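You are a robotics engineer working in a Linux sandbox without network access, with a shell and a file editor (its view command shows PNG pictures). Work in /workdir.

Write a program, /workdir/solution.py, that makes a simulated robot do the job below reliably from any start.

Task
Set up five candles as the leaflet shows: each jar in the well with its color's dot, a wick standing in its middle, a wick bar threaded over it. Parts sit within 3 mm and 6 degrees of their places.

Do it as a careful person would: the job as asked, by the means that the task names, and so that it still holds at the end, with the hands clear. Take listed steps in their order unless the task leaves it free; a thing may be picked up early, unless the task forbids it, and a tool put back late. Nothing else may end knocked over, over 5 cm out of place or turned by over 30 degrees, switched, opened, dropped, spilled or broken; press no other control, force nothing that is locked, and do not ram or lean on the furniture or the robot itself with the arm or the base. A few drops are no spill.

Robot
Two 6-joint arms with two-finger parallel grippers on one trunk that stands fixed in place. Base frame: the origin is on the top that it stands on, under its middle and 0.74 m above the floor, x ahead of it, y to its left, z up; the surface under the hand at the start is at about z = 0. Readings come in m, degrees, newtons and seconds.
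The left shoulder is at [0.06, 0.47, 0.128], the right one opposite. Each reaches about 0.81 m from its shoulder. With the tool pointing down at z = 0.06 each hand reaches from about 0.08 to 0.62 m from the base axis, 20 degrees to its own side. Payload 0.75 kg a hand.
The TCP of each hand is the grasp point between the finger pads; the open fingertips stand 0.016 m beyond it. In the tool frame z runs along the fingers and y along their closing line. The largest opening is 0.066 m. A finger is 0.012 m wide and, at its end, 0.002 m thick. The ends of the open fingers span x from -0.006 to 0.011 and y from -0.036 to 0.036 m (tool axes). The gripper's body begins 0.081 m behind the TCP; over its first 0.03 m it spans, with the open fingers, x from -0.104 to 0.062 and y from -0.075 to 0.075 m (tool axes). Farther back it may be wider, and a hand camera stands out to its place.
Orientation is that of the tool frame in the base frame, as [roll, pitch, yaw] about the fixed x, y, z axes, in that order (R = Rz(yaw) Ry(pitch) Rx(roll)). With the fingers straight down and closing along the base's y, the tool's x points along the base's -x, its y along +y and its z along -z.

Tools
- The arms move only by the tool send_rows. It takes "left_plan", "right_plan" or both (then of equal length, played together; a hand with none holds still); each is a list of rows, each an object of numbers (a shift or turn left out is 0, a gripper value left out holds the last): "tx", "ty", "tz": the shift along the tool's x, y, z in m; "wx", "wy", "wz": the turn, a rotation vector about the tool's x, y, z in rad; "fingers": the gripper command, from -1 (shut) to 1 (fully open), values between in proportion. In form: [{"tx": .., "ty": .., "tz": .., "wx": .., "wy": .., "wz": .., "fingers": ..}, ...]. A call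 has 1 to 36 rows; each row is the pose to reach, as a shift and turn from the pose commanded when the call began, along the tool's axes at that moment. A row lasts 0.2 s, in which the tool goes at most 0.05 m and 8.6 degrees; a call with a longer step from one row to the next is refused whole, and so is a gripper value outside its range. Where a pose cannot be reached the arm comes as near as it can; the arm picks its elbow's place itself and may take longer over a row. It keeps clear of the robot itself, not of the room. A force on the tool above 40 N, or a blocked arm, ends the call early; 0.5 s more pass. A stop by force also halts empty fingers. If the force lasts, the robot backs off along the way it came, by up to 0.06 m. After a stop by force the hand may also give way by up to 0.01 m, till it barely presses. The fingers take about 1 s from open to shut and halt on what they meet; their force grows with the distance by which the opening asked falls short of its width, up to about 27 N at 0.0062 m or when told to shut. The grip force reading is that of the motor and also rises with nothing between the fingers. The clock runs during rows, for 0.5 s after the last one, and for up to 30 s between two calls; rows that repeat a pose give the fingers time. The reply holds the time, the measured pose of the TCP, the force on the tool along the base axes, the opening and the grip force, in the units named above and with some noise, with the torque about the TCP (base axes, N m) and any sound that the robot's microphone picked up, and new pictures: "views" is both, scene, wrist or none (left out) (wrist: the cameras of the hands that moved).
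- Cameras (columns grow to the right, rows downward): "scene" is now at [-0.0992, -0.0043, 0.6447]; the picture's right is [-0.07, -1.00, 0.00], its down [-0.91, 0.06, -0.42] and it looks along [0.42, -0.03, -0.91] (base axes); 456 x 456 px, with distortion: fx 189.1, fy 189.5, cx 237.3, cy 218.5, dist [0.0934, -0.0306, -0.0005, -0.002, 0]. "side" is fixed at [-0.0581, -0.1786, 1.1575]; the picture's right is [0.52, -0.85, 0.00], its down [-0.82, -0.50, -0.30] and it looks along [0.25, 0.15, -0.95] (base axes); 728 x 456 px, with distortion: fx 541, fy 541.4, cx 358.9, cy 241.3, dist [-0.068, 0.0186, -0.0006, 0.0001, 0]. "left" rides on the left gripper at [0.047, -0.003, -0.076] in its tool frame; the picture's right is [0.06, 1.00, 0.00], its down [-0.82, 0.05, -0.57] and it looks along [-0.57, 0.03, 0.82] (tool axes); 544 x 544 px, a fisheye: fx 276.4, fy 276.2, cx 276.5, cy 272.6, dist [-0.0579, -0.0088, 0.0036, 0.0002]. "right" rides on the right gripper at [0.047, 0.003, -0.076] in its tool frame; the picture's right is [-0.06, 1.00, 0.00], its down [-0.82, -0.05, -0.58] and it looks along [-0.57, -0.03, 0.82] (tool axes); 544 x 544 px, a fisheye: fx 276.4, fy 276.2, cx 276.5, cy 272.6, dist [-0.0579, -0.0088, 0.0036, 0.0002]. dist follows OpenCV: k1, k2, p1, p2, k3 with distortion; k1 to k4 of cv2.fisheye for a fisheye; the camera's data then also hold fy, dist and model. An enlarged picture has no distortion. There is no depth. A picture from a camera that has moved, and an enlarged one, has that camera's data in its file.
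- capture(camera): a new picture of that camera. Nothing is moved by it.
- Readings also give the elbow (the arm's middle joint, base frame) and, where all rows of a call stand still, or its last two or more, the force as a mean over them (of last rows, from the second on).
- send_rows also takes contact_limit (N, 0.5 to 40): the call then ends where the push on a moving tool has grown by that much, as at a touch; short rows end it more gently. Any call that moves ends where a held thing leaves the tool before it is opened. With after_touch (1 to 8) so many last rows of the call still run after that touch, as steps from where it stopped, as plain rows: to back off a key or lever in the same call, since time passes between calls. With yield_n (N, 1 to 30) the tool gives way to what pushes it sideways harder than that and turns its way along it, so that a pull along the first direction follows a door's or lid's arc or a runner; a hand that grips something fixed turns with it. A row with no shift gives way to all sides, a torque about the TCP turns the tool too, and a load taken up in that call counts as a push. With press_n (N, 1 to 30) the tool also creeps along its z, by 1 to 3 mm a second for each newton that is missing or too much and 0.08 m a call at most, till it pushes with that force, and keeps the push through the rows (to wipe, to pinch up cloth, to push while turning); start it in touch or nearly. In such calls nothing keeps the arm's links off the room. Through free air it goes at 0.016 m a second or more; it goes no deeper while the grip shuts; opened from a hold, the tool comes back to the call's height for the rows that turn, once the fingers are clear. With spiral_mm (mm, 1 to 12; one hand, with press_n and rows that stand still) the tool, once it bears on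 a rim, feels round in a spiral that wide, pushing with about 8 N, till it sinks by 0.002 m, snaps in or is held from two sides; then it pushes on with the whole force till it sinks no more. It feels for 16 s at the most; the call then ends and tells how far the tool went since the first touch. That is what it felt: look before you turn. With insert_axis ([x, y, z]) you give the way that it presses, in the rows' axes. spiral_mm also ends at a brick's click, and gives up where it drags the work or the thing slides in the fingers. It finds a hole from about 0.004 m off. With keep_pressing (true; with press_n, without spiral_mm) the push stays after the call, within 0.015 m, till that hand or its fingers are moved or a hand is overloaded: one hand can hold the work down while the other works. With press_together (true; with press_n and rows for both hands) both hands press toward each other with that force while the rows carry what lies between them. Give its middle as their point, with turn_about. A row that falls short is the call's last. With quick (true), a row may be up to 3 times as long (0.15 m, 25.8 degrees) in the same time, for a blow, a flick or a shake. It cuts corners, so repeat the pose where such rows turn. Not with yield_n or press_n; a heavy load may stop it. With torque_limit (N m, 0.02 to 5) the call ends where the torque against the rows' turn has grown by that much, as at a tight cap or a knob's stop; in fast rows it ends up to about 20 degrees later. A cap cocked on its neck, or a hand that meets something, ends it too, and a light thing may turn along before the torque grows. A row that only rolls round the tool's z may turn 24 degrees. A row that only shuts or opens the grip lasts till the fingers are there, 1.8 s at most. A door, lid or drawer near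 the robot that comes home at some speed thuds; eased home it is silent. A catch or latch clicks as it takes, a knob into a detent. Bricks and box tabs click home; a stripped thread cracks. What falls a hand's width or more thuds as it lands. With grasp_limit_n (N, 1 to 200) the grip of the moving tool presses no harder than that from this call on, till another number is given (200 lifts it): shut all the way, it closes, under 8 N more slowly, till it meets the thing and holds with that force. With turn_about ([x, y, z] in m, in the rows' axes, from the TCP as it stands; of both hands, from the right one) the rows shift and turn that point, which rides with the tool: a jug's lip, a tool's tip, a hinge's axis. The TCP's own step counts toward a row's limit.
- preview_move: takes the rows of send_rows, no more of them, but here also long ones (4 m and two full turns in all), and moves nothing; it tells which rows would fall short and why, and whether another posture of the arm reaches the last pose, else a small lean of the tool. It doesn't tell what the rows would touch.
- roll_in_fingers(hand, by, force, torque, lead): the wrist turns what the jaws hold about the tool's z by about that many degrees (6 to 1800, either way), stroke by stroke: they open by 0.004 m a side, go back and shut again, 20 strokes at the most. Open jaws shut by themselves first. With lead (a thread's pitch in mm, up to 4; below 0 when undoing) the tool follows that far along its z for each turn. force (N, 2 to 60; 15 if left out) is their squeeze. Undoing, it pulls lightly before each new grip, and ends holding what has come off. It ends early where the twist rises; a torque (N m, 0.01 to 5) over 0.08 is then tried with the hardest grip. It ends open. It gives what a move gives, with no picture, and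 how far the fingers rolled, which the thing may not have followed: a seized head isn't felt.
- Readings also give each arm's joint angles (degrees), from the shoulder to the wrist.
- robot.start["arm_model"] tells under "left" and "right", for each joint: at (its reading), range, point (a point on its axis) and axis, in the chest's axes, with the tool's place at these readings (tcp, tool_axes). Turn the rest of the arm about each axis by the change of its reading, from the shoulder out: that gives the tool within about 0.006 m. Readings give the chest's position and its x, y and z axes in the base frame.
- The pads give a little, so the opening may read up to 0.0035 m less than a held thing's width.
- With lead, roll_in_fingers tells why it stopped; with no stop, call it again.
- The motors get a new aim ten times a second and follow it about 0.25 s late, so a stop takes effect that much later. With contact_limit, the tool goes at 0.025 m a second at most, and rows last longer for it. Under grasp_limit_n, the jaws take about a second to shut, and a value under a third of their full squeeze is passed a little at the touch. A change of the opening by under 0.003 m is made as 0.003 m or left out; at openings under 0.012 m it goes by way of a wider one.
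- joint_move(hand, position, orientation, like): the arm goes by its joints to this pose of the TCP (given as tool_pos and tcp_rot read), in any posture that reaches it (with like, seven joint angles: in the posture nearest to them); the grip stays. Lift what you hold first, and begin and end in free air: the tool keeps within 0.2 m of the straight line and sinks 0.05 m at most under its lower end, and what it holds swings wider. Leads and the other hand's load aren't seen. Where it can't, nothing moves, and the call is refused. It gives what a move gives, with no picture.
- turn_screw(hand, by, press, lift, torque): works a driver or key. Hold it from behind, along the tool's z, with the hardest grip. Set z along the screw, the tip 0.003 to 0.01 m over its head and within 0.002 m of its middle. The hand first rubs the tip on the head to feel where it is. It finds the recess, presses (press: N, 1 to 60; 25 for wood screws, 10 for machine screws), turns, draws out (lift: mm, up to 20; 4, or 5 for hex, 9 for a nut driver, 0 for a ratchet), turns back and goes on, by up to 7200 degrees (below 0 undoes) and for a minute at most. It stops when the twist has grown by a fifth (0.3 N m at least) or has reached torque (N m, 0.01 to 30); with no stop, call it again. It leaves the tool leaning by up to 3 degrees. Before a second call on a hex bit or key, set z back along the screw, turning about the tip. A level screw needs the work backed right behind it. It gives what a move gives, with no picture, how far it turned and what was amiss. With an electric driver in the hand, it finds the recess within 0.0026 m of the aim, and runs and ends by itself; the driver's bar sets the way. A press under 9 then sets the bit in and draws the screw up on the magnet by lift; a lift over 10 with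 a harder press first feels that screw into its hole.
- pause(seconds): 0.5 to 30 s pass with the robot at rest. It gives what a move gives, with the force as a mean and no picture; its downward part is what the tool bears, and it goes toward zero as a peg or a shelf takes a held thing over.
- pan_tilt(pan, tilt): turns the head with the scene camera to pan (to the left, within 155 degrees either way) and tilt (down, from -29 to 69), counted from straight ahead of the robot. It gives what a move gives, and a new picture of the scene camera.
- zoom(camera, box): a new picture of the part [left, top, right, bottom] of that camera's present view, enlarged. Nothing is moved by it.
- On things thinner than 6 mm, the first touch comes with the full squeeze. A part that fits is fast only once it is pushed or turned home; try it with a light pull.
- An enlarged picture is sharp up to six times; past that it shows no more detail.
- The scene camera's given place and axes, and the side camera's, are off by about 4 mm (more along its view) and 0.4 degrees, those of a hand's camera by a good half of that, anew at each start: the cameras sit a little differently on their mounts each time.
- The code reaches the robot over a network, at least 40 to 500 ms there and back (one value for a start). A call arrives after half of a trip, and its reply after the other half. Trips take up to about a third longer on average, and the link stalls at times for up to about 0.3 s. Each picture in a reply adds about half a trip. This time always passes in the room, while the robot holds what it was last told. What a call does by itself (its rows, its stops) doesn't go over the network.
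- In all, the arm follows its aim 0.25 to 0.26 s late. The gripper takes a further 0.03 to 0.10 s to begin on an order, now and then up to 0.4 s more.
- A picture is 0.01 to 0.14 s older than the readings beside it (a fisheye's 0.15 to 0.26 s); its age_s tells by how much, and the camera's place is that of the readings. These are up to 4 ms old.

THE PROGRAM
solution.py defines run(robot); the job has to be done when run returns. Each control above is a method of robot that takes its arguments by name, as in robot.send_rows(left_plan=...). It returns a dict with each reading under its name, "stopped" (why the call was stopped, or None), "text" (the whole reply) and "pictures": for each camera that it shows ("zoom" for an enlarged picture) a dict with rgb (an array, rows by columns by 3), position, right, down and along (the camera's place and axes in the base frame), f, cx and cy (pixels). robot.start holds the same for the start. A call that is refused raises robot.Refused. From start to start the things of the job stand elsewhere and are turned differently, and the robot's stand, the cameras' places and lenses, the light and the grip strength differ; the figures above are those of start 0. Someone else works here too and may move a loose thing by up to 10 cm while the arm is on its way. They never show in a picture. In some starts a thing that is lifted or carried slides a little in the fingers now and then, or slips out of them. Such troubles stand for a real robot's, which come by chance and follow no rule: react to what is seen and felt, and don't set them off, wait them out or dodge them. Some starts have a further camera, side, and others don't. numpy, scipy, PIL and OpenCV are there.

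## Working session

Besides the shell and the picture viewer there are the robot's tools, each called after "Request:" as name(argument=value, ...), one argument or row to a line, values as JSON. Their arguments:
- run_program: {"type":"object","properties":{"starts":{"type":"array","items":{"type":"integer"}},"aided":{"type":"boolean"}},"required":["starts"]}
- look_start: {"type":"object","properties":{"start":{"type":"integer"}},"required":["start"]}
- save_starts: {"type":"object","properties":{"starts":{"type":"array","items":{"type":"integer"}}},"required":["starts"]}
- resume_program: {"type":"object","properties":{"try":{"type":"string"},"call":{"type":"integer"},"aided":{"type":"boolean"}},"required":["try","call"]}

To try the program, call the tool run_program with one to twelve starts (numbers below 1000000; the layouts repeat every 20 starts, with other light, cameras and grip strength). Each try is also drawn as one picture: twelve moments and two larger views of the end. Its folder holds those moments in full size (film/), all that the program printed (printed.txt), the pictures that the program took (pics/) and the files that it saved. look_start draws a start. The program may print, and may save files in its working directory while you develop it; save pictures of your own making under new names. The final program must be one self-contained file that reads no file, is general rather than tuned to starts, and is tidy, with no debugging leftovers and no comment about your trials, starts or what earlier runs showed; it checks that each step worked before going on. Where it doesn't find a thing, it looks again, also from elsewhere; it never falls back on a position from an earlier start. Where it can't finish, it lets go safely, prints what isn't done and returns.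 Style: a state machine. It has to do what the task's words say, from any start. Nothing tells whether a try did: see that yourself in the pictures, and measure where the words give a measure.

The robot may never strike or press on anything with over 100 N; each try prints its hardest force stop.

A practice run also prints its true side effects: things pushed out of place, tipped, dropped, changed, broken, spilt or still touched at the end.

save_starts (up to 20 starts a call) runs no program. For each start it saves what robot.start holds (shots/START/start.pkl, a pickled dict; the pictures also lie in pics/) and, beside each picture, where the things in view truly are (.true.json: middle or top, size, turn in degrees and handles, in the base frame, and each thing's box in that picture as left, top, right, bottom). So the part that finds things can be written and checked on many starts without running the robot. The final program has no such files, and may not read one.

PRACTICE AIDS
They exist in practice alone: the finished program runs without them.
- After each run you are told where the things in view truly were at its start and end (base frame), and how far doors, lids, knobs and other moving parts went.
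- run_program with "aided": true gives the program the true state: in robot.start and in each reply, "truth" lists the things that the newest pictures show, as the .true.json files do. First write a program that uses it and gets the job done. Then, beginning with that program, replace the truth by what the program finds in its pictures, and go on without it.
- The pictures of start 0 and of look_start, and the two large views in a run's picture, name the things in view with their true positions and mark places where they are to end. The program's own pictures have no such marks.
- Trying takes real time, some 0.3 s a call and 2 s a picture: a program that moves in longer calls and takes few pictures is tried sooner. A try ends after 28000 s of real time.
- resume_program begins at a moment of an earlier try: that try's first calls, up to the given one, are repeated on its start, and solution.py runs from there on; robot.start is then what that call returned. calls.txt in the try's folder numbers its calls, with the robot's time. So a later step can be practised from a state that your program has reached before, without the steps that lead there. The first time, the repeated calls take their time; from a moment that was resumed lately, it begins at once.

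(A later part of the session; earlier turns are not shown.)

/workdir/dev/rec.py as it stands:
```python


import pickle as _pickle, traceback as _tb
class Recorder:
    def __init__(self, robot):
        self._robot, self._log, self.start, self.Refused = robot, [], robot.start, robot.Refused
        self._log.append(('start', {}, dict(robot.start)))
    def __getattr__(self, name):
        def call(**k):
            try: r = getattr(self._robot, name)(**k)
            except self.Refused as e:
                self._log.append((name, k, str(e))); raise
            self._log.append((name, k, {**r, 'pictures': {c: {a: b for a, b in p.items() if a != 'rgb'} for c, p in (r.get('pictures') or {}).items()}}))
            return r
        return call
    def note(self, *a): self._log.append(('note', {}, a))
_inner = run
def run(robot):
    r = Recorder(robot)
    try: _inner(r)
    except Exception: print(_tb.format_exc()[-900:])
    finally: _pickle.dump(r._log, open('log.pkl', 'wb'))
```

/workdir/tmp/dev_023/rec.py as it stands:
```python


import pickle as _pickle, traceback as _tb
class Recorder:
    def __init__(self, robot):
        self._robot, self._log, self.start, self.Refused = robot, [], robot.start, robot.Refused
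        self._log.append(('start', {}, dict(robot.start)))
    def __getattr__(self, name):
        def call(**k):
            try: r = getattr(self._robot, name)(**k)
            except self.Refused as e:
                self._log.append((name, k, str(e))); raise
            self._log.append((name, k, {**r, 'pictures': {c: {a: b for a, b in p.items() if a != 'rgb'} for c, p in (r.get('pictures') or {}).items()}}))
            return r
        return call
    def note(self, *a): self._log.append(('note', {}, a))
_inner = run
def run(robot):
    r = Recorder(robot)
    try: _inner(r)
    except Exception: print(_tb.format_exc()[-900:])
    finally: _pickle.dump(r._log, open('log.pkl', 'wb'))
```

```bash
cd /workdir; ls; ls dev tmp; wc -l dev/*.py; cat dev/build.sh; cat dev/p1_*.py dev/p2_*.py
```

```text
__pycache__
dev
pics
runs
shots
solution.py
start0
tmp
dev:
arm0.py
base.py
build.sh
g.py
kin.py
p1_geometry.py
p2_view.py
p3_parts.py
p4_hand.py
p5_arm.py
p6_things.py
p7_plan.py
p8_job.py
rec.py
v0.py
x_exp.py
x_ramp.py

tmp:
a.png
a1.py
a10.py
a11.py
a12.py
a13.py
a2.py
a3.py
a4.py
a5.py
a6.py
a7.py
a8.py
a9.py
b.png
dev_023
ds.py
dv.py
jl.py
m1.py
m10.py
m11.py
m2.py
m3.py
m4.py
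m5.py
m6.py
m7.py
m8.py
m9.py
mont.py
p1.txt
p2.txt
plan.py
plan2.py
plot.py
pnp.pkl
res.py
s1.py
s2.py
s3.py
s4.py
sc0.png
sc1.png
sc2.png
sc3.png
show.py
t1.py
t10.py
t11.py
t12.py
t13.py
t14.py
t15.py
t2.py
t3.py
t4.py
t5.py
t6.py
t7.py
t8.py
t9.py
tr.py
truth.py
util.py
    58 dev/arm0.py
    49 dev/base.py
    27 dev/g.py
    57 dev/kin.py
   120 dev/p1_geometry.py
   233 dev/p2_view.py
   162 dev/p3_parts.py
    38 dev/p4_hand.py
   274 dev/p5_arm.py
   293 dev/p6_things.py
   173 dev/p7_plan.py
   478 dev/p8_job.py
    22 dev/rec.py
   124 dev/v0.py
    51 dev/x_exp.py
    27 dev/x_ramp.py
  2186 total
#!/bin/sh
cd /workdir/dev; cat p[1-9]_*.py $1 rec.py > ../solution.py; python3 -m py_compile ../solution.py
"""Sets up five candles: the jars in their wells, a wick in each jar, a bar over each wick."""
import copy
from collections import Counter, namedtuple

import cv2
import numpy as np
from scipy.spatial.transform import Rotation

# Sizes of the parts, in metres.
SLATE_TOP, SLATE_NEAR, SLATE_FAR, SLATE_HALF = 0.018, -0.058, 0.046, 0.21
WELL_R, WELL_PITCH, WELL_FLOOR = 0.02865, 0.082, 0.009
DOT_X, DOT_R = -0.044, 0.008
JAR_R, JAR_INNER, JAR_H, JAR_FLOOR = 0.0277, 0.02435, 0.062, 0.007
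WICK_R, WICK_H, TAB_R, TAB_H = 0.00185, 0.09, 0.01, 0.002
HOLDER_L, HOLDER_W, HOLDER_H, HOLDER_PITCH, HOLDER_FLOOR = 0.105, 0.02, 0.012, 0.04, 0.006
BAR_L, BAR_W, BAR_H, BAR_FOOT, HOLE_R = 0.038, 0.008, 0.016, 0.005, 0.0029
LEAFLET_L, LEAFLET_W, LEAFLET_H = 0.21, 0.097, 0.265

# Ranges of hue, saturation and value.
PAINTS = {'red': ((-14, 18), (0.42, 1), (0.2, 1)), 'yellow': ((36, 66), (0.46, 1), (0.3, 1)),
          'green': ((115, 150), (0.36, 1), (0.2, 1)), 'blue': ((203, 233), (0.42, 1), (0.2, 1)),
          'purple': ((238, 290), (0.3, 1), (0.2, 1)), 'light wood': ((26, 68), (0.09, 0.46), (0.62, 1)),
          'dark wood': ((12, 40), (0.2, 0.6), (0.2, 0.62)), 'white': ((0, 360), (0, 0.14), (0.74, 1)),
          'table': ((125, 178), (0.1, 0.36), (0.3, 1))}
SLATE_GREY = (0.51, 0.57, 0.65)
COLOURS = ('red', 'yellow', 'green', 'blue', 'purple')

TABLE_AREA = np.array([(-0.06, -0.76), (0.70, 0.56)])
UP = np.array([0.0, 0.0, 1.0])
DOWN = np.diag([-1.0, 1.0, -1.0])


# ---------------------------------------------------------------- geometry

def unit(v):
    v = np.asarray(v, float)
    return v / np.maximum(np.linalg.norm(v, axis=-1, keepdims=True), 1e-12)


def turn(vector):
    return cv2.Rodrigues(np.asarray(vector, float))[0]


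def turn_of(R):
    return Rotation.from_matrix(R).as_rotvec()


def about(axis, degrees):
    return turn(np.radians(degrees) * np.eye(3)['xyz'.index(axis)])


def pose(p=(0, 0, 0), R=np.eye(3)):
    T = np.eye(4)
    T[:3, :3], T[:3, 3] = R, p
    return T


def twist(x):
    return pose(x[:3], turn(x[3:]))


def twist_of(T):
    return np.r_[T[:3, 3], turn_of(T[:3, :3])]


def inv(T):
    return pose(-T[:3, :3].T @ T[:3, 3], T[:3, :3].T)


def apply(T, points):
    return np.asarray(points, float) @ T[:3, :3].T + T[:3, 3]


def way(T, goal):
    """The shift and the turn from a pose to another, along and about the base's axes."""
    return np.r_[goal[:3, 3] - T[:3, 3], turn_of(goal[:3, :3] @ T[:3, :3].T)]


def raised(T, height):
    return pose((0, 0, height)) @ T


def heading(v):
    return np.degrees(np.arctan2(v[1], v[0]))


def wrap(degrees, period=360):
    return (degrees + period / 2) % period - period / 2


def lean(T):
    """The angle between a frame's z axis and the vertical, in degrees."""
    return np.degrees(np.arccos(np.clip(T[2, 2], -1, 1)))


def upright(T):
    """The frame turned the shortest way to have its z axis vertical."""
    axis = np.cross(T[:3, 2], UP)
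    return pose(T[:3, 3], turn(unit(axis) * np.radians(lean(T))) @ T[:3, :3])


def on_level(T, height=0.0):
    """The frame stood upright on a level plane."""
    return pose((*T[:2, 3], height), upright(T)[:3, :3])


def apart(a, b):
    """The horizontal distance between two points."""
    return float(np.hypot(a[0] - b[0], a[1] - b[1]))


def grid(*axes):
    return np.stack(np.meshgrid(*axes, indexing='ij'), -1).reshape(-1, len(axes))


def tool_pose(p, yaw=0.0, tilt=0.0):
    """Fingers down and leaning by tilt toward the heading yaw, the camera behind them."""
    return pose(p, about('z', yaw) @ about('y', -tilt) @ DOWN)


# ---------------------------------------------------------------- pictures

class View:
    """A picture, its lens and the pose T of its camera."""

    def __init__(self, picture):
        self.rgb = np.asarray(picture['rgb'], np.float32)
        self.smooth = cv2.GaussianBlur(self.rgb, (0, 0), 0.8)
        axes = np.column_stack([picture['right'], picture['down'], picture['along']])
        self.given = pose(picture['position'], Rotation.from_matrix(axes).as_matrix())
        self.T = self.given
        self.f = np.array([picture['f'], picture.get('fy', picture['f'])])
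        self.c = np.array([picture['cx'], picture['cy']])
        self.model, self.dist = picture.get('model'), picture.get('dist')
        self.usable = np.zeros(self.rgb.shape[:2], np.uint8)
        self.usable[2:-2, 2:-2] = 1
        if self.model == 'fisheye':
            rows, columns = np.indices(self.usable.shape)
            self.usable[np.hypot(columns - self.c[0], rows - self.c[1]) > 0.96 * self.f[0]] = 0

    def project(self, points):
        """The pixels of points given in the camera's frame."""
        x, y, z = np.moveaxis(np.asarray(points, float), -1, 0)
        if self.model == 'fisheye':
            r = np.maximum(np.hypot(x, y), 1e-9)
            angle = np.minimum(np.arctan2(r, z), 1.6)
            gain = angle * np.polyval(np.r_[self.dist[::-1], 1], angle ** 2) / r
            u, v = x * gain, y * gain
        else:
            u, v = x / np.maximum(z, 1e-3), y / np.maximum(z, 1e-3)
            if self.model:
                k1, k2, p1, p2, k3 = self.dist
                s = np.minimum(u * u + v * v, 3.0)
                gain = 1 + s * (k1 + s * (k2 + s * k3))
                u, v = (u * gain + 2 * p1 * u * v + p2 * (s + 2 * u * u),
                        v * gain + p1 * (s + 2 * v * v) + 2 * p2 * u * v)
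        return np.stack([u, v], -1) * self.f + self.c

    def pixels(self, points):
        return self.project(apply(inv(self.T), points))

    def at_height(self, point, z):
        """The point at the height z that the picture shows in the same place as the point given."""
        ray = point - self.T[:3, 3]
        return point + ray * (z - point[2]) / ray[2]

    def sees(self, uv):
        return sample(self.usable, uv, cv2.INTER_NEAREST) > 0

    def paint(self, name):
        """1 where the picture has the named colour, else 0."""
        hue, saturation, value = cv2.split(cv2.cvtColor(self.smooth / 255, cv2.COLOR_RGB2HSV))
        (hue0, hue1), (saturation0, saturation1), (value0, value1) = PAINTS[name]
        return (((hue - hue0) % 360 <= hue1 - hue0) & (saturation >= saturation0) & (saturation <= saturation1)
                & (value >= value0) & (value <= value1) & (self.usable > 0)).astype(np.float32)

    def tinted(self):
        """The view with the slate's grey taken out, so that only coloured things have edges."""
        view, grey = copy.copy(self), unit(SLATE_GREY).astype(np.float32)
        view.smooth = self.smooth - (self.smooth @ grey)[..., None] * grey
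        return view

    def without(self, bodies, margin=3):
        """The view that leaves out of account what lies behind the hulls of some sets of points."""
        view = copy.copy(self)
        view.usable = self.usable.copy()
        for points in bodies:
            points = apply(inv(self.T), points)
            if points[:, 2].max() > 0.01:
                hull = cv2.convexHull(np.clip(self.project(points), -5000, 5000).astype(np.int32))
                cv2.fillConvexPoly(view.usable, hull, 0)
                cv2.polylines(view.usable, [hull], True, 0, 2 * margin)
        return view


def sample(image, uv, mode=cv2.INTER_LINEAR):
    flat = np.asarray(uv, np.float32).reshape(-1, 2)
    rows = np.resize(flat, (len(flat) // 1000 + 1, 1000, 2))
    values = cv2.remap(image, rows, None, mode).reshape((-1,) + image.shape[2:])
    return values[:len(flat)].reshape(np.shape(uv)[:-1] + image.shape[2:])


def edge_field(image, usable, blur):
    """How surely an edge runs through each pixel, as a vector at twice the edge's angle."""
    gx, gy = cv2.Sobel(image, -1, 1, 0) / 8, cv2.Sobel(image, -1, 0, 1) / 8
    a, b = (gx * gx - gy * gy).sum(-1), 2 * (gx * gy).sum(-1)
    weight = cv2.erode(usable.astype(np.uint8), np.ones((3, 3))) / (np.hypot(a, b) + 16)
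    return cv2.GaussianBlur(np.dstack([a * weight, b * weight]), (0, 0), blur)


def doubled(normals):
    return np.c_[normals[:, 0] ** 2 - normals[:, 1] ** 2, 2 * normals[:, 0] * normals[:, 1]]


class Overhead:
    """The level plane at height z as a view shows it; rows run along x, columns along y."""

    def __init__(self, view, z, step):
        self.step = step
        xs, ys = (np.arange(*TABLE_AREA[:, i], step) for i in (0, 1))
        self.points = grid(xs, ys, [z]).reshape(len(xs), len(ys), 3)
        self.uv = view.pixels(self.points)
        self.usable = view.sees(self.uv)

    def take(self, image):
        return sample(image, self.uv)

    def gather(self, field, points, weights):
        """At each place, the weighted sum of the field at the points that lie so far from it."""
        cells = np.rint(points[:, :2] / self.step).astype(int)
        half = np.abs(cells).max(0)
        kernel = np.zeros(2 * half + 1, np.float32)
        np.add.at(kernel, tuple((cells + half).T), weights)
        return cv2.filter2D(field.astype(np.float32), -1, kernel, borderType=cv2.BORDER_CONSTANT)

    def peaks(self, score, yaws, least, spacing, most):
        """The poses on the table at which score(yaw), a map, is highest."""
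        maps = np.array([score(yaw) for yaw in yaws])
        best, found = maps.max(0), []
        while len(found) < most and best.max() > least:
            cell = np.unravel_index(np.argmax(best), best.shape)
            found.append(pose(self.points[cell] * (1, 1, 0), about('z', yaws[np.argmax(maps[:, cell[0], cell[1]])])))
            best[np.linalg.norm(self.points - self.points[cell], axis=-1) < spacing] = -1
        return found


# ---------------------------------------------------------------- fitting outlines to pictures
# An outline is a function of the eye's place in the thing's own frame.
# It gives the points on the edges to be seen from there, and the edges' directions.

def ring(centre, radius, count, start=0.0, end=2 * np.pi):
    angles = start + (np.arange(count) + 0.5) / count * (end - start)
    out = np.c_[np.cos(angles), np.sin(angles), np.zeros(count)]
    return np.asarray(centre) + radius * out, np.cross(UP, out)


def line(a, b, count):
    a, b = np.asarray(a, float), np.asarray(b, float)
    return a + (np.arange(count)[:, None] + 0.5) / count * (b - a), np.tile(unit(b - a), (count, 1))


def join(edges):
    return np.vstack([e[0] for e in edges]), np.vstack([e[1] for e in edges])


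def mounted(M, outline):
    """The outline of a thing in a frame in which it has the pose M."""
    def moved(eye):
        points, tangents = outline(apply(inv(M), eye))
        return apply(M, points), tangents @ M[:3, :3].T
    return moved


def linearise(view, T, outline):
    """The outline's pixels, their normals, and how the pixels move with a twist of T."""
    M = inv(view.T) @ T
    points, tangents = outline(inv(M)[:3, 3])
    uv = view.project(apply(M, points))
    along = unit(view.project(apply(M, points + 1e-4 * tangents)) - uv)
    slopes = [(view.project(apply(M @ twist(e), points)) - uv) / 1e-5 for e in np.eye(6) * 1e-5]
    return uv, np.c_[-along[:, 1], along[:, 0]], np.stack(slopes, -1)


def nearest_edges(view, uv, normals, reach):
    """How far along each normal an edge lies, how much it counts, and whether the place is in sight."""
    steps = np.arange(-reach - 1, reach + 1.01, 0.5)
    across = uv[:, None] + steps[None, :, None] * normals[:, None]
    along = np.c_[normals[:, 1], -normals[:, 0]][:, None]
    profile = sum(sample(view.smooth, across + k * along) for k in (-1, 0, 1)) / 3
    slope = np.linalg.norm(profile[:, 2:] - profile[:, :-2], axis=-1)
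    slope *= view.sees(across[:, 1:-1])
    before, here, after = slope[:, :-2], slope[:, 1:-1], slope[:, 2:]
    peak = (here >= before) & (here > after) & (here > 2) & (before > 0) & (after > 0)
    k = np.argmax(np.sqrt(here) * peak * np.exp(-0.5 * (steps[2:-2] / reach) ** 2), 1)
    i = np.arange(len(k))
    a, b, c = before[i, k], here[i, k], after[i, k]
    weight = peak[i, k] * np.minimum(b / 10, 1)
    offset = steps[k + 2] + 0.25 * (a - c) / np.minimum(a - 2 * b + c, -1e-6)
    return np.where(weight > 0, offset, 0), weight, view.sees(uv)


class Fit:
    """The pose T near a guess at which an outline lies on the edges in a view.

    spread tells how far the guess may be off, along and about the thing's axes.
    """

    def __init__(self, view, guess, outline, spread, reaches=(6, 4, 3, 2, 2), start=None):
        self.T = guess if start is None else start
        prior = np.diag(1 / np.asarray(spread, float) ** 2)
        for reach in reaches:
            uv, normals, slopes = linearise(view, self.T, outline)
            offset, weight, self.seen = nearest_edges(view, uv, normals, reach)
            A, x, moved = np.einsum('ni,nij->nj', normals, slopes), np.zeros(6), twist_of(inv(guess) @ self.T)
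            for scale in np.geomspace(reach, max(reach / 4, 0.6), 6):
                w = weight / (1 + ((offset - A @ x) / scale) ** 2) ** 2
                self.information = A.T @ (A * w[:, None])
                x = np.linalg.solve(self.information + prior, A.T @ (w * offset) - prior @ moved)
            self.T = self.T @ twist(x)
        self.matched = (weight > 0) & (np.abs(offset - A @ x) < 1) & self.seen
        self.quality = self.matched.sum() / max(self.seen.sum(), 0.3 * len(uv))
        self.merit = self.matched.sum() - (self.seen & ~self.matched).sum()

    @property
    def place(self):
        return self.T[:3, 3]


def locate(view, guess, outline, spread, moves, tries=1, blur=1.2, reaches=(3, 3, 2, 2)):
    """The best of the fits that start from those twists of a guess which lay the outline best on edges."""
    field, (uv, normals, slopes) = edge_field(view.smooth, view.usable, blur), linearise(view, guess, outline)
    wanted = doubled(normals) / len(uv)
    scores = np.concatenate([(sample(field, uv + np.einsum('nij,kj->kni', slopes, part)) * wanted).sum((1, 2))
                             for part in np.array_split(moves, 1 + len(moves) // 1000)])
    across = np.einsum('ni,nij->nj', normals, slopes)
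    metric, fits = across.T @ across / len(across), []
    for _ in range(tries):
        best = moves[np.argmax(scores)]
        fits.append(Fit(view, guess, outline, spread, reaches, guess @ twist(best)))
        scores[((moves - best) @ metric * (moves - best)).sum(1) < blur ** 2] = -np.inf
    return best_of(fits)


def best_of(fits):
    return max(fits, key=lambda fit: fit.merit)


def twists(**ranges):
    """All twists with shifts x, y, z and turns rx, ry, rz in given ranges: the reach to either side, the step."""
    axes = [ranges.get(name, (0, 1)) for name in ('x', 'y', 'z', 'rx', 'ry', 'rz')]
    return grid(*[step * np.arange(-round(reach / step), round(reach / step) + 1) for reach, step in axes])
```

```bash
cd /workdir; cat dev/p3_*.py dev/p4_*.py
```

```text
# ---------------------------------------------------------------- the parts' looks

def well_place(index):
    return np.array([0, (2 - index) * WELL_PITCH, SLATE_TOP])


def slate_outline(eye):
    edges = []
    for index in range(5):
        edges += [ring(well_place(index), WELL_R, 48), ring(well_place(index) + (DOT_X, 0, 0), DOT_R, 20)]
    corners = np.array([(SLATE_NEAR, -SLATE_HALF, SLATE_TOP), (SLATE_FAR, -SLATE_HALF, SLATE_TOP),
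                        (SLATE_FAR, SLATE_HALF, SLATE_TOP), (SLATE_NEAR, SLATE_HALF, SLATE_TOP)])
    for a, b in zip(corners, np.roll(corners, -1, 0)):
        if (eye - a) @ np.cross(b - a, UP) < 0:
            edges.append(line(a, b, int(np.linalg.norm(b - a) / 0.006)))
    return join(edges)


def flanks(eye, radius, low, high, count):
    """The two edges of an upright cylinder, and the angles between which it faces the eye."""
    middle, half = np.arctan2(eye[1], eye[0]), np.arccos(radius / max(np.hypot(eye[0], eye[1]), radius))
    feet = [radius * np.array([np.cos(a), np.sin(a), 0]) for a in (middle - half, middle + half)]
    return [line(p + low * UP, p + high * UP, count) for p in feet], (middle - half, middle + half)


def bevel(eye, one, other, count, arc=()):
    """The outer edge of a band between two rings, each given by its radius and height."""
    (a, tangents), (b, _) = (ring(z * UP, radius, count, *arc) for radius, z in (one, other))
    outward = np.cross(tangents, eye - a) * np.sign(eye[2] - one[1])
    return np.where((outward * (a - b)).sum(1, keepdims=True) > 0, a, b), tangents


def jar_outline(eye, sunk=False):
    """sunk: the jar stands in a well, which hides its heel."""
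    lip, heel = ((JAR_R - 0.0008, JAR_H), (JAR_R, JAR_H - 0.001)), ((JAR_R - 0.0013, 0), (JAR_R, 0.0019))
    sides, facing = flanks(eye, JAR_R, 0.014 if sunk else 0.004, JAR_H - 0.012, 12)
    if eye[2] > JAR_H + 0.01:
        edges = [bevel(eye, *lip, 48), ring(JAR_H * UP, JAR_INNER, 48)]
    else:
        edges = [bevel(eye, *lip, 32, facing)]
    if np.hypot(eye[0], eye[1]) > 1.15 * JAR_R:
        edges += sides
        if not sunk:
            edges.append(bevel(eye, *heel, 32, facing) if eye[2] > -0.01 else bevel(eye, *heel, 48))
    return join(edges)


def wick_outline(eye, threaded=False):
    """threaded: a bar hides all but the wick's top."""
    tip = (WICK_H - WICK_R) * UP
    across = unit(np.cross(UP, eye - tip))
    facing = np.column_stack([across, unit(np.cross(eye - tip, across)), unit(eye - tip)])
    points, tangents = ring((0, 0, 0), WICK_R, 10, 0, np.pi)
    edges = [(tip + points @ facing.T, tangents @ facing.T)]
    if np.hypot(eye[0], eye[1]) > 0.012:
        edges += flanks(eye, WICK_R, WICK_H - 0.022 if threaded else 0.014, WICK_H - 0.004, 16)[0]
    if not threaded:
        behind = np.arctan2(-eye[1], -eye[0])
        edges.append(ring(TAB_H * UP, TAB_R, 24, behind + 0.45, behind + 2 * np.pi - 0.45))
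    return join(edges)


def bar_outline(eye):
    edges = [ring(BAR_H * UP, HOLE_R, 12)]
    for side in (-1, 1):
        x, y = side * BAR_L, side * BAR_W
        edges += [line((-BAR_L, y, BAR_H), (BAR_L, y, BAR_H), 24), line((x, -BAR_W, BAR_H), (x, BAR_W, BAR_H), 8)]
        if side * eye[1] > BAR_W + 0.25 * eye[2]:
            edges.append(line((-0.027, y, BAR_FOOT), (0.027, y, BAR_FOOT), 12))
        if side * eye[0] > BAR_L + 0.25 * eye[2]:
            edges.append(line((x, -BAR_W, 0), (x, BAR_W, 0), 6))
    return join(edges)


def holder_outline(eye):
    corners = np.array([(-1, -1, 1), (1, -1, 1), (1, 1, 1), (-1, 1, 1)]) * (HOLDER_L, HOLDER_W, HOLDER_H)
    edges = []
    for a, b in zip(corners, np.roll(corners, -1, 0)):
        drop = HOLDER_H * UP if (eye - a) @ np.cross(b - a, UP) > 0 else 0
        edges.append(line(a - drop, b - drop, int(np.linalg.norm(b - a) / 0.005)))
    return join(edges)


# ---------------------------------------------------------------- finding things in a picture

def find_slate(view):
    plane, (points, tangents) = Overhead(view, SLATE_TOP, 0.002), slate_outline(UP)
    field = edge_field(plane.take(view.smooth), plane.usable, 1.2)

    def score(yaw):
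        R = about('z', yaw)
        wanted = doubled(tangents @ R.T * (1, -1, 0)) / len(points)
        return sum(plane.gather(field[..., k], points @ R.T, wanted[:, k]) for k in (0, 1))

    return [Fit(view, guess, slate_outline, [0.01, 0.01, 0.005, 0.007, 0.007, 0.05])
            for guess in plane.peaks(score, range(-40, 41, 2), 0.05, 1, 1)]


def find_blobs(view, colour):
    """The places on the table where the picture has a jar's colour all through a jar's room."""
    painted = view.paint(colour) + 0.45 * (view.usable == 0)
    planes = [Overhead(view, z, 0.002) for z in (0.004, JAR_H / 2, JAR_H - 0.004)]
    field = np.mean([plane.take(painted) for plane in planes], 0)
    disc = grid(*[np.arange(-JAR_R, JAR_R, 0.002)] * 2)
    disc = disc[np.hypot(*disc.T) < JAR_R]
    return planes[0].peaks(lambda yaw: planes[0].gather(field, disc, 1 / len(disc)), [0], 0.55, 0.05, 3)


def find_blocks(view, paint, size, outline, most, base=0.0):
    """Fits of an oblong thing of one colour, of the given half length, half width and height."""
    length, width, height = size
    plane = Overhead(view, base + 0.7 * height, 0.002)
    field = plane.take(view.paint(paint))
    points = grid(*[np.arange(-half - 0.016, half + 0.016, 0.001) for half in (length, width)], [0])
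    beyond = np.maximum(np.abs(points[:, 0]) - length, np.abs(points[:, 1]) - width)
    weights = (beyond < 0) / (beyond < 0).sum() - (beyond > 0.005) / (beyond > 0.005).sum()
    guesses = plane.peaks(lambda yaw: plane.gather(field, points @ about('z', yaw).T, weights),
                          np.arange(0, 180, 0.2 / length), 0.42, 0.03, most)
    moves = twists(x=(0.006, 0.001), y=(0.006, 0.001), rz=(0.005 / length, 0.00125 / length))
    return [locate(view, raised(guess, base), outline, [0.01, 0.01, 0.002, 0.005, 0.005, 0.2], moves, 2)
            for guess in guesses]


def thin_lines(view):
    """1 where the picture has a pale line as thin as a wick, else 0."""
    size = 2 * int(2.5 * WICK_R * view.f[0] / view.T[2, 3]) + 3
    pale = cv2.GaussianBlur(view.rgb, (0, 0), 0.5).min(-1)
    return ((cv2.morphologyEx(pale, cv2.MORPH_TOPHAT, np.ones((size, size))) > 22) * view.usable).astype(np.float32)


def stem_seen(view, T):
    """How much of the stem of a wick near the pose T the picture shows."""
    steps = np.arange(-0.003, 0.0031, 0.0005)
    stems = grid(steps, steps, np.linspace(0.015, WICK_H - 0.003, 20)).reshape(-1, 20, 3)
    return sample(thin_lines(view), view.pixels(apply(T, stems))).mean(1).max()


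def find_stems(view):
    """The feet of pale stems that stand on the table, and the middles and headings of those that lie on it."""
    lines, planes = thin_lines(view), [Overhead(view, z, 0.0015) for z in np.arange(0.006, WICK_H, 0.01)]
    low, stem = planes[0].take(lines), grid(np.arange(-0.04, 0.04, 0.001), [0], [0])
    standing = planes[0].peaks(lambda yaw: np.mean([plane.take(lines) for plane in planes], 0), [0], 0.7, 0.02, 12)
    lying = planes[0].peaks(lambda yaw: planes[0].gather(low, stem @ about('z', yaw).T, 1 / len(stem)),
                            range(0, 180, 3), 0.7, 0.04, 12)
    return standing, lying


def find_leaflets(view):
    """Poses of the standing leaflets, from the white foot of their front."""
    plane = Overhead(view, 0, 0.004)
    white, table = plane.take(view.paint('white')), plane.take(view.paint('table'))
    along, ends = np.arange(-LEAFLET_L, LEAFLET_L, 0.002), np.r_[-0.24:-0.218:0.002, 0.22:0.242:0.002]
    strips = [(white, grid([0.004, 0.008], along, [0]), 0.5), (table, grid([-0.012, -0.008], along, [0]), 0.5),
              (white, grid([0.004, 0.008], ends, [0]), -0.2)]

    def score(yaw):
        return sum(plane.gather(field, points @ about('z', yaw).T, weight / len(points))
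                   for field, points, weight in strips)

    return [T @ pose((LEAFLET_W, 0, 0)) for T in plane.peaks(score, range(-30, 31), 0.62, 0.3, 2)]


# ---------------------------------------------------------------- the hand's shape, in the tool frame
# A finger's points are given in millimetres, their y counted outward from its tip's inner face.

FULL_OPENING = 0.066
FINGER_EDGES = [((7.1, 0.1, 16.8), (-0.9, 0.1, 16.8), 5), ((-1.9, 0.1, 16.8), (-19.1, 4.9, -33.2), 20),
                ((8.1, 2.0, 16.8), (14.4, 14.4, -13.2), 14)]
FINGER_BLADE = [(8.1, 0, 16.8), (8.1, 2, 16.8), (-1.9, 0, 16.8), (14.4, 14.4, -13.2), (21, 27.5, -45),
                (-10.5, 2.5, -8), (-19.1, 4.9, -33.2), (-27.5, 7.2, -58), (0, 6, -60)]
FINGER_ROOT = [(29, 6, -49), (31, 22, -50), (23, 26, -58), (26, 5.5, -57), (-18, 6.5, -70), (10, 34, -69)]


def on_finger(points, opening, side):
    return (np.asarray(points) / 1000 + (0, opening / 2, 0)) * (1, side, 1)


def finger_outline(opening):
    return join([line(*on_finger((a, b), opening, side), count) for a, b, count in FINGER_EDGES for side in (-1, 1)])


def hand_hulls(opening):
    """Convex pieces that cover what a hand's camera sees of the hand."""
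    rail = grid([-0.02, 0.02], np.linspace(-0.075, 0.075, 7), [-0.068, -0.09])
    return [rail] + [on_finger(piece, opening, side) for piece in (FINGER_BLADE, FINGER_ROOT) for side in (-1, 1)]


def hand_points(opening):
    """Points on the outside of the hand."""
    finger = [(x, y, z) for z in (16.8, 8, 0, -10, -20, -32, -45, -58)
              for x in (-2 - 0.34 * (16.8 - z), 3, 30 if z < -40 else 8 + 0.21 * (16.8 - z))
              for y in (0.1 * (16.8 - z), 2 + 0.41 * (16.8 - z))]
    body = [grid([-0.035, -0.012, 0.01, 0.03], np.linspace(-0.075, 0.075, 11), [-0.07]),
            grid([-0.035, 0.03], np.linspace(-0.075, 0.075, 5), [-0.1, -0.13]),
            grid([0.045, 0.062], [-0.014, 0, 0.014], [-0.068, -0.095]),
            grid([-0.106, -0.085, -0.06], [-0.024, 0, 0.024], [-0.081, -0.11, -0.14]),
            grid([-0.04, 0.04], [-0.04, 0.04], [-0.16, -0.2])]
    return np.vstack([on_finger(finger, opening, side) for side in (-1, 1)] + body)
```

```bash
cd /workdir; cat dev/p5_*.py
```

```text
# ---------------------------------------------------------------- an arm

class Trouble(Exception):
    """A step did not work."""


class Arm:
    """One arm. Its poses are true ones: the readings, corrected by what its camera has seen of the slate."""

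    JOINTS = [0, 1, 3, 4, 5, 6]
    ROW_KEYS = ('tx', 'ty', 'tz', 'wx', 'wy', 'wz')
    # Joint offsets, the shift of the base, the shift and the turn of the camera on its mount.
    ERROR_SPREAD = np.r_[np.radians([1.5, 1.5, 1.5, 3, 3, 3]), 0.006, 0.006, 0.002, [0.002] * 3, [0.004] * 3]

    def __init__(self, robot, side):
        self.robot, self.side = robot, side
        self.sign = 1 if side == 'left' else -1
        model, chest = robot.start['arm_model'][side], np.array(robot.start['chest position'])
        self.q0 = np.radians(model['at'])[self.JOINTS]
        self.limits = np.radians(model['range'])[self.JOINTS]
        self.points = np.array(model['point'])[self.JOINTS] + chest
        self.axes = unit(np.array(model['axis'])[self.JOINTS])
        self.home = pose(model['tcp'] + chest, Rotation.from_matrix(np.transpose(model['tool_axes'])).as_matrix())
        self.shoulder, self.parking = self.points[1], tool_pose((0.21, 0.5 * self.sign, 0.28))
        self.read(robot.start)
        self.aim, self.stopped = self.q, False
        self.nominal_mount = inv(self.forward(self.q)) @ View(robot.capture(camera=side)['pictures'][side]).given
        self.errors, self.expected_errors = np.zeros(15), np.zeros(15)
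        self.error_spread = self.ERROR_SPREAD.copy()
        self.sightings, self.drift = [], np.eye(4)
        self.learned_lag = np.zeros((2, 6))

    def chain(self, q):
        """The tool's pose and the joints' axes and points at the angles q, by the arm's nominal model."""
        T, axes, points = np.eye(4), [], []
        for axis, point, angle in zip(self.axes, self.points, q - self.q0):
            axes.append(T[:3, :3] @ axis)
            points.append(apply(T, point))
            R = turn(axis * angle)
            T = T @ pose(point - R @ point, R)
        return T @ self.home, np.array(axes), np.array(points)

    def forward(self, q):
        return self.chain(q)[0]

    def inverse(self, goal, q):
        for _ in range(20):
            T, axes, points = self.chain(q)
            J, miss = np.vstack([np.cross(axes, T[:3, 3] - points).T, axes.T]), way(T, goal)
            if np.abs(miss).max() < 1e-5:
                return q
            step = np.linalg.solve(J.T @ J + 1e-8 * np.eye(6), J.T @ miss)
            q = q + step / max(1, np.abs(step).max() / 0.4)
        return None

    def true(self, q, errors=None):
        if errors is None:
            return self.drift @ self.true(q, self.errors)
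        return pose(errors[6:9]) @ self.forward(q + errors[:6])

    def mount(self, errors=None):
        errors = self.errors if errors is None else errors
        return pose(errors[9:12], turn(errors[12:])) @ self.nominal_mount

    @property
    def tool(self):
        return self.true(self.q)

    def stretch(self, T):
        return np.linalg.norm(apply(T, (0, 0, -0.2)) - self.shoulder)

    def drawn_in(self, T):
        """The pose moved toward the shoulder as far as is needed to reach it."""
        while self.stretch(T) > 0.582 and apart(T[:3, 3], self.shoulder) > 0.3:
            T = pose(0.005 * unit((self.shoulder - apply(T, (0, 0, -0.2))) * (1, 1, 0))) @ T
        return T

    def backed(self, T, distance):
        """The pose from which the fingers go straight to T, as far as it can be reached."""
        return self.drawn_in(T @ pose((0, 0, -distance)))

    def solve(self, T, near=None):
        """The joint readings at which the tool is truly at T, or None if it can't be."""
        if not 0.14 < self.stretch(T) < 0.592:
            return None
        if near is None:
            waist = -self.sign * heading(apply(T, (0, 0, -0.2)) - self.shoulder)
            near = np.radians([waist, 10, 90, 0, 80, wrap(waist + self.sign * heading(-T[:3, 0]))])
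        q = self.inverse(pose(-self.errors[6:9]) @ inv(self.drift) @ T, near + self.errors[:6])
        if q is None:
            return None
        q = q - self.errors[:6]
        margin, wrist_bend = np.minimum(q - self.limits[:, 0], self.limits[:, 1] - q).min(), q[4]
        return q if margin > np.radians(4) and wrist_bend > np.radians(12) else None

    def read(self, reply):
        self.angles = reply[self.side + '_joint angles']
        self.opening = reply[self.side + '_opening']
        turned = Rotation.from_euler('xyz', reply[self.side + '_tcp_rot'], degrees=True).as_matrix()
        coarse = np.radians(self.angles)[self.JOINTS]
        fine = self.inverse(pose(reply[self.side + '_tool_pos'], turned), coarse)
        self.q = coarse if fine is None else fine

    # -- its camera

    def view(self, picture):
        view = View(picture)
        q = self.inverse(view.given @ inv(self.nominal_mount), self.q)
        self.q = view.q = self.q if q is None else q
        view.T = self.tool @ self.mount()
        return view

    def look(self):
        return self.view(self.robot.capture(camera=self.side)['pictures'][self.side])

    def past_hand(self, view):
        """The view without what the hand hides."""
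        return view.without([apply(self.tool, hull) for hull in hand_hulls(self.opening)])

    def find_mount(self):
        """Measures from the look of its own fingers how the camera sits on the hand."""
        view = View(self.robot.capture(camera=self.side)['pictures'][self.side])
        view.T, edges = self.nominal_mount, finger_outline(self.opening)
        moves = twists(x=(0.009, 0.001), y=(0.009, 0.001), z=(0.009, 0.001))
        fit = locate(view, np.eye(4), lambda eye: edges, [0.01] * 3 + [0.004] * 3, moves, 3, 2, (6, 4, 3, 2, 2))
        if fit.quality > 0.6:
            self.expected_errors[9:] = self.errors[9:] = twist_of(inv(fit.T))
            self.error_spread[9:12] = 0.0003

    def learn(self, view, fit, slate):
        """Refines the arm's errors with a fit of the slate, whose place is known, to a view."""
        covariance = np.linalg.inv(fit.information / 0.25 + np.eye(6)) + np.diag([0.0005] * 3 + [0.002] * 3) ** 2
        weight = np.linalg.cholesky(np.linalg.inv(covariance)).T
        self.sightings.append((view.q, inv(view.T) @ fit.T, weight, slate))

        def misses(errors):
            return np.array([w @ twist_of(inv(known) @ self.true(q, errors) @ self.mount(errors) @ seen)
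                             for q, seen, w, known in self.sightings[-30:]])

        prior = 1 / self.error_spread ** 2
        for _ in range(2):
            miss = misses(self.errors)
            J = np.stack([(misses(self.errors + e) - miss) / 1e-5 for e in np.eye(15) * 1e-5], -1)
            trust = 1 / (1 + (miss ** 2).sum(1) / 30) if len(miss) > 3 else np.ones(len(miss))
            H = np.einsum('n,nki,nkj->ij', trust, J, J) + np.diag(prior)
            g = np.einsum('n,nki,nk->i', trust, J, miss) + prior * (self.errors - self.expected_errors)
            self.errors = self.errors - np.linalg.solve(H, g)
        return self.true(view.q) @ self.mount() @ self.sightings[-1][1]

    # -- its moves

    def lag(self, q):
        """By how much an aim must lead each joint to move it down (row 0) and up (row 1)."""
        T, axes, points = self.chain(q)
        moment = 0.85 * points[2] + 1.45 * points[4] + 0.08 * T[:3, 2] - 2.3 * points[1]
        load = axes[1] @ np.cross(moment, -UP)
        return np.radians([[-0.12, -0.65 - 2.2 * load, -0.72, -0.15, -0.2, -0.2],
                           [0.12, -0.2 * load, 0.1, 0.15, 0.12, 0.2]]) + self.learned_lag

    def anchor(self):
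        """Sets the command to a known pose where the arm is: at the start and after a stop it is not known."""
        aim = self.q + self.lag(self.q).mean(0)
        T = self.forward(aim)
        orientation = Rotation.from_matrix(T[:3, :3]).as_euler('xyz', degrees=True).tolist()
        self.read(self.robot.joint_move(hand=self.side, position=T[:3, 3].tolist(),
                                        orientation=orientation, like=self.angles))
        self.aim, self.stopped = aim, False

    def send(self, aims, opening=None):
        """Commands a row for each of the joint aims."""
        rows, last = [], self.aim
        for aim in aims:
            step = twist_of(inv(self.forward(last)) @ self.forward(aim))
            count = int(max(np.linalg.norm(step[:3]) / 0.04, np.linalg.norm(step[3:]) / 0.13)) + 1
            rows += [last + (aim - last) * (k + 1) / count for k in range(count)]
            last = aim
        while rows:
            count = next((k for k, q in enumerate(rows[:36]) if np.abs(q - self.aim).sum() > 2.6), 36)
            part, rows = rows[:count], rows[count:]
            start = inv(self.forward(self.aim))
            plan = [dict(zip(self.ROW_KEYS, twist_of(start @ self.forward(q)).tolist())) for q in part]
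            if opening is not None:
                plan[0]['fingers'] = 2 * opening / FULL_OPENING - 1
            reply = self.robot.send_rows(**{self.side + '_plan': plan})
            self.read(reply)
            self.aim = part[-1]
            self.robot.note('sent', self.side, self.aim, self.q)
            if reply['stopped'] or 'as far as the arm can' in reply['text']:
                self.aim, self.stopped = self.q, True
                raise Trouble(reply['stopped'] or 'out of reach')

    def path(self, goals, step):
        """The joint readings along straight lines through the goals; none if one is out of reach."""
        path = [self.q]
        for goal in goals:
            start, end = path[-1], self.solve(goal)
            if end is None:
                return []
            origin = self.true(start)[:3, 3]
            count = int(max(np.linalg.norm(goal[:3, 3] - origin) / step, np.abs(end - start).max() / 0.11)) + 1
            for t in np.arange(1, count + 1) / count:
                q = start + t * (end - start)
                straight = self.solve(pose(origin + t * (goal[:3, 3] - origin), self.true(q)[:3, :3]), q)
                path.append(q if straight is None else straight)
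        return path

    def move(self, *goals, speed=0.12, opening=None):
        """Goes through the goals, leading each joint by its friction, and eases into the last."""
        path = self.path(goals, 0.2 * speed)
        if not path:
            raise Trouble('out of reach')
        aims, lead = [], self.aim - self.q
        for last, q in zip(path, path[1:]):
            low, high = self.lag(q)
            lead = np.where(q - last > 3e-4, high, np.where(last - q > 3e-4, low, lead))
            aims.append(q + lead)
        before = ([self.aim] + aims)[-2]
        aims[-1:] = [before + t * (aims[-1] - before) for t in (0.5, 0.8, 0.95, 1, 1)]
        self.send(aims, opening)
        return path[-1] - path[-2], lead

    def learn_lag(self, step, lead):
        """Takes to heart how far the joints that made a step in free air are behind their aims."""
        surprise = np.clip(self.aim - self.q - lead, -0.006, 0.006)
        self.learned_lag[(step > 0).astype(int), range(6)] += 0.35 * (np.abs(step) > 3e-4) * surprise

    def levers(self, point):
        """How a point on the tool moves with each joint."""
        T, axes, points = self.chain(self.q + self.errors[:6])
        return np.cross(axes, apply(T, point) - points).T

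    def step(self, step, shares=(0.5, 1, 1)):
        """Turns some joints by a little, and lets the others rest in the middle of their friction."""
        lag = self.lag(self.q)
        lead = np.where(step > 0, lag[1], lag[0])
        rest = np.where([0, 1, 1, 0, 0, 0], self.q + lag.mean(0), self.aim)
        change = np.where(step != 0, self.q + step + lead, rest) - self.aim
        self.send([self.aim + share * change for share in shares])
        return step, lead

    def sink(self, depth, point):
        """Lowers a point on the tool by the shoulder alone, which strays least."""
        self.step(np.eye(6)[1] * depth / -self.levers(point)[2, 1], (0.3, 0.55, 0.75, 0.9, 1, 1, 1))

    def miss(self, goal, held, above):
        """The way from the frame held to a pose; from above, the way that will be left after sinking."""
        miss = way(self.tool @ held, goal)
        if above:
            arc = self.levers(held[:3, 3])[:, 1]
            miss[:3] += above * UP - arc * (1, 1, 0) * miss[2] / arc[2]
        return miss

    def settle(self, goal, held=np.eye(4), above=0.0, within=0.001, height=0.002, tries=8):
        """Brings the frame held, given in the tool's frame, to a pose or so far above it, in free air."""
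        for attempt in range(tries + 1):
            miss = self.miss(goal, held, above)
            self.robot.note('settle', attempt, miss)
            aside, level = np.hypot(*miss[:2]), abs(miss[2]) < height and np.linalg.norm(miss[3:]) < 0.03
            if level and aside < within:
                return True
            if attempt == tries:
                return False
            if level and aside < 0.004:
                levers, step = self.levers(held[:3, 3])[:2], np.zeros(6)
                step[[0, 4]] = np.linalg.solve(levers[:, [0, 4]], miss[:2])
                self.learn_lag(*self.step(step * (np.linalg.norm(levers * step, axis=0) > 0.0003)))
            else:
                T = pose(apply(self.tool, held[:3, 3]) + miss[:3], goal[:3, :3]) @ inv(held)
                self.learn_lag(*self.move(*([raised(T, 0.009)] if miss[2] > -0.005 else []), T, speed=0.03))

    def grip(self, opening):
        self.send([self.aim] * 2, opening)
```

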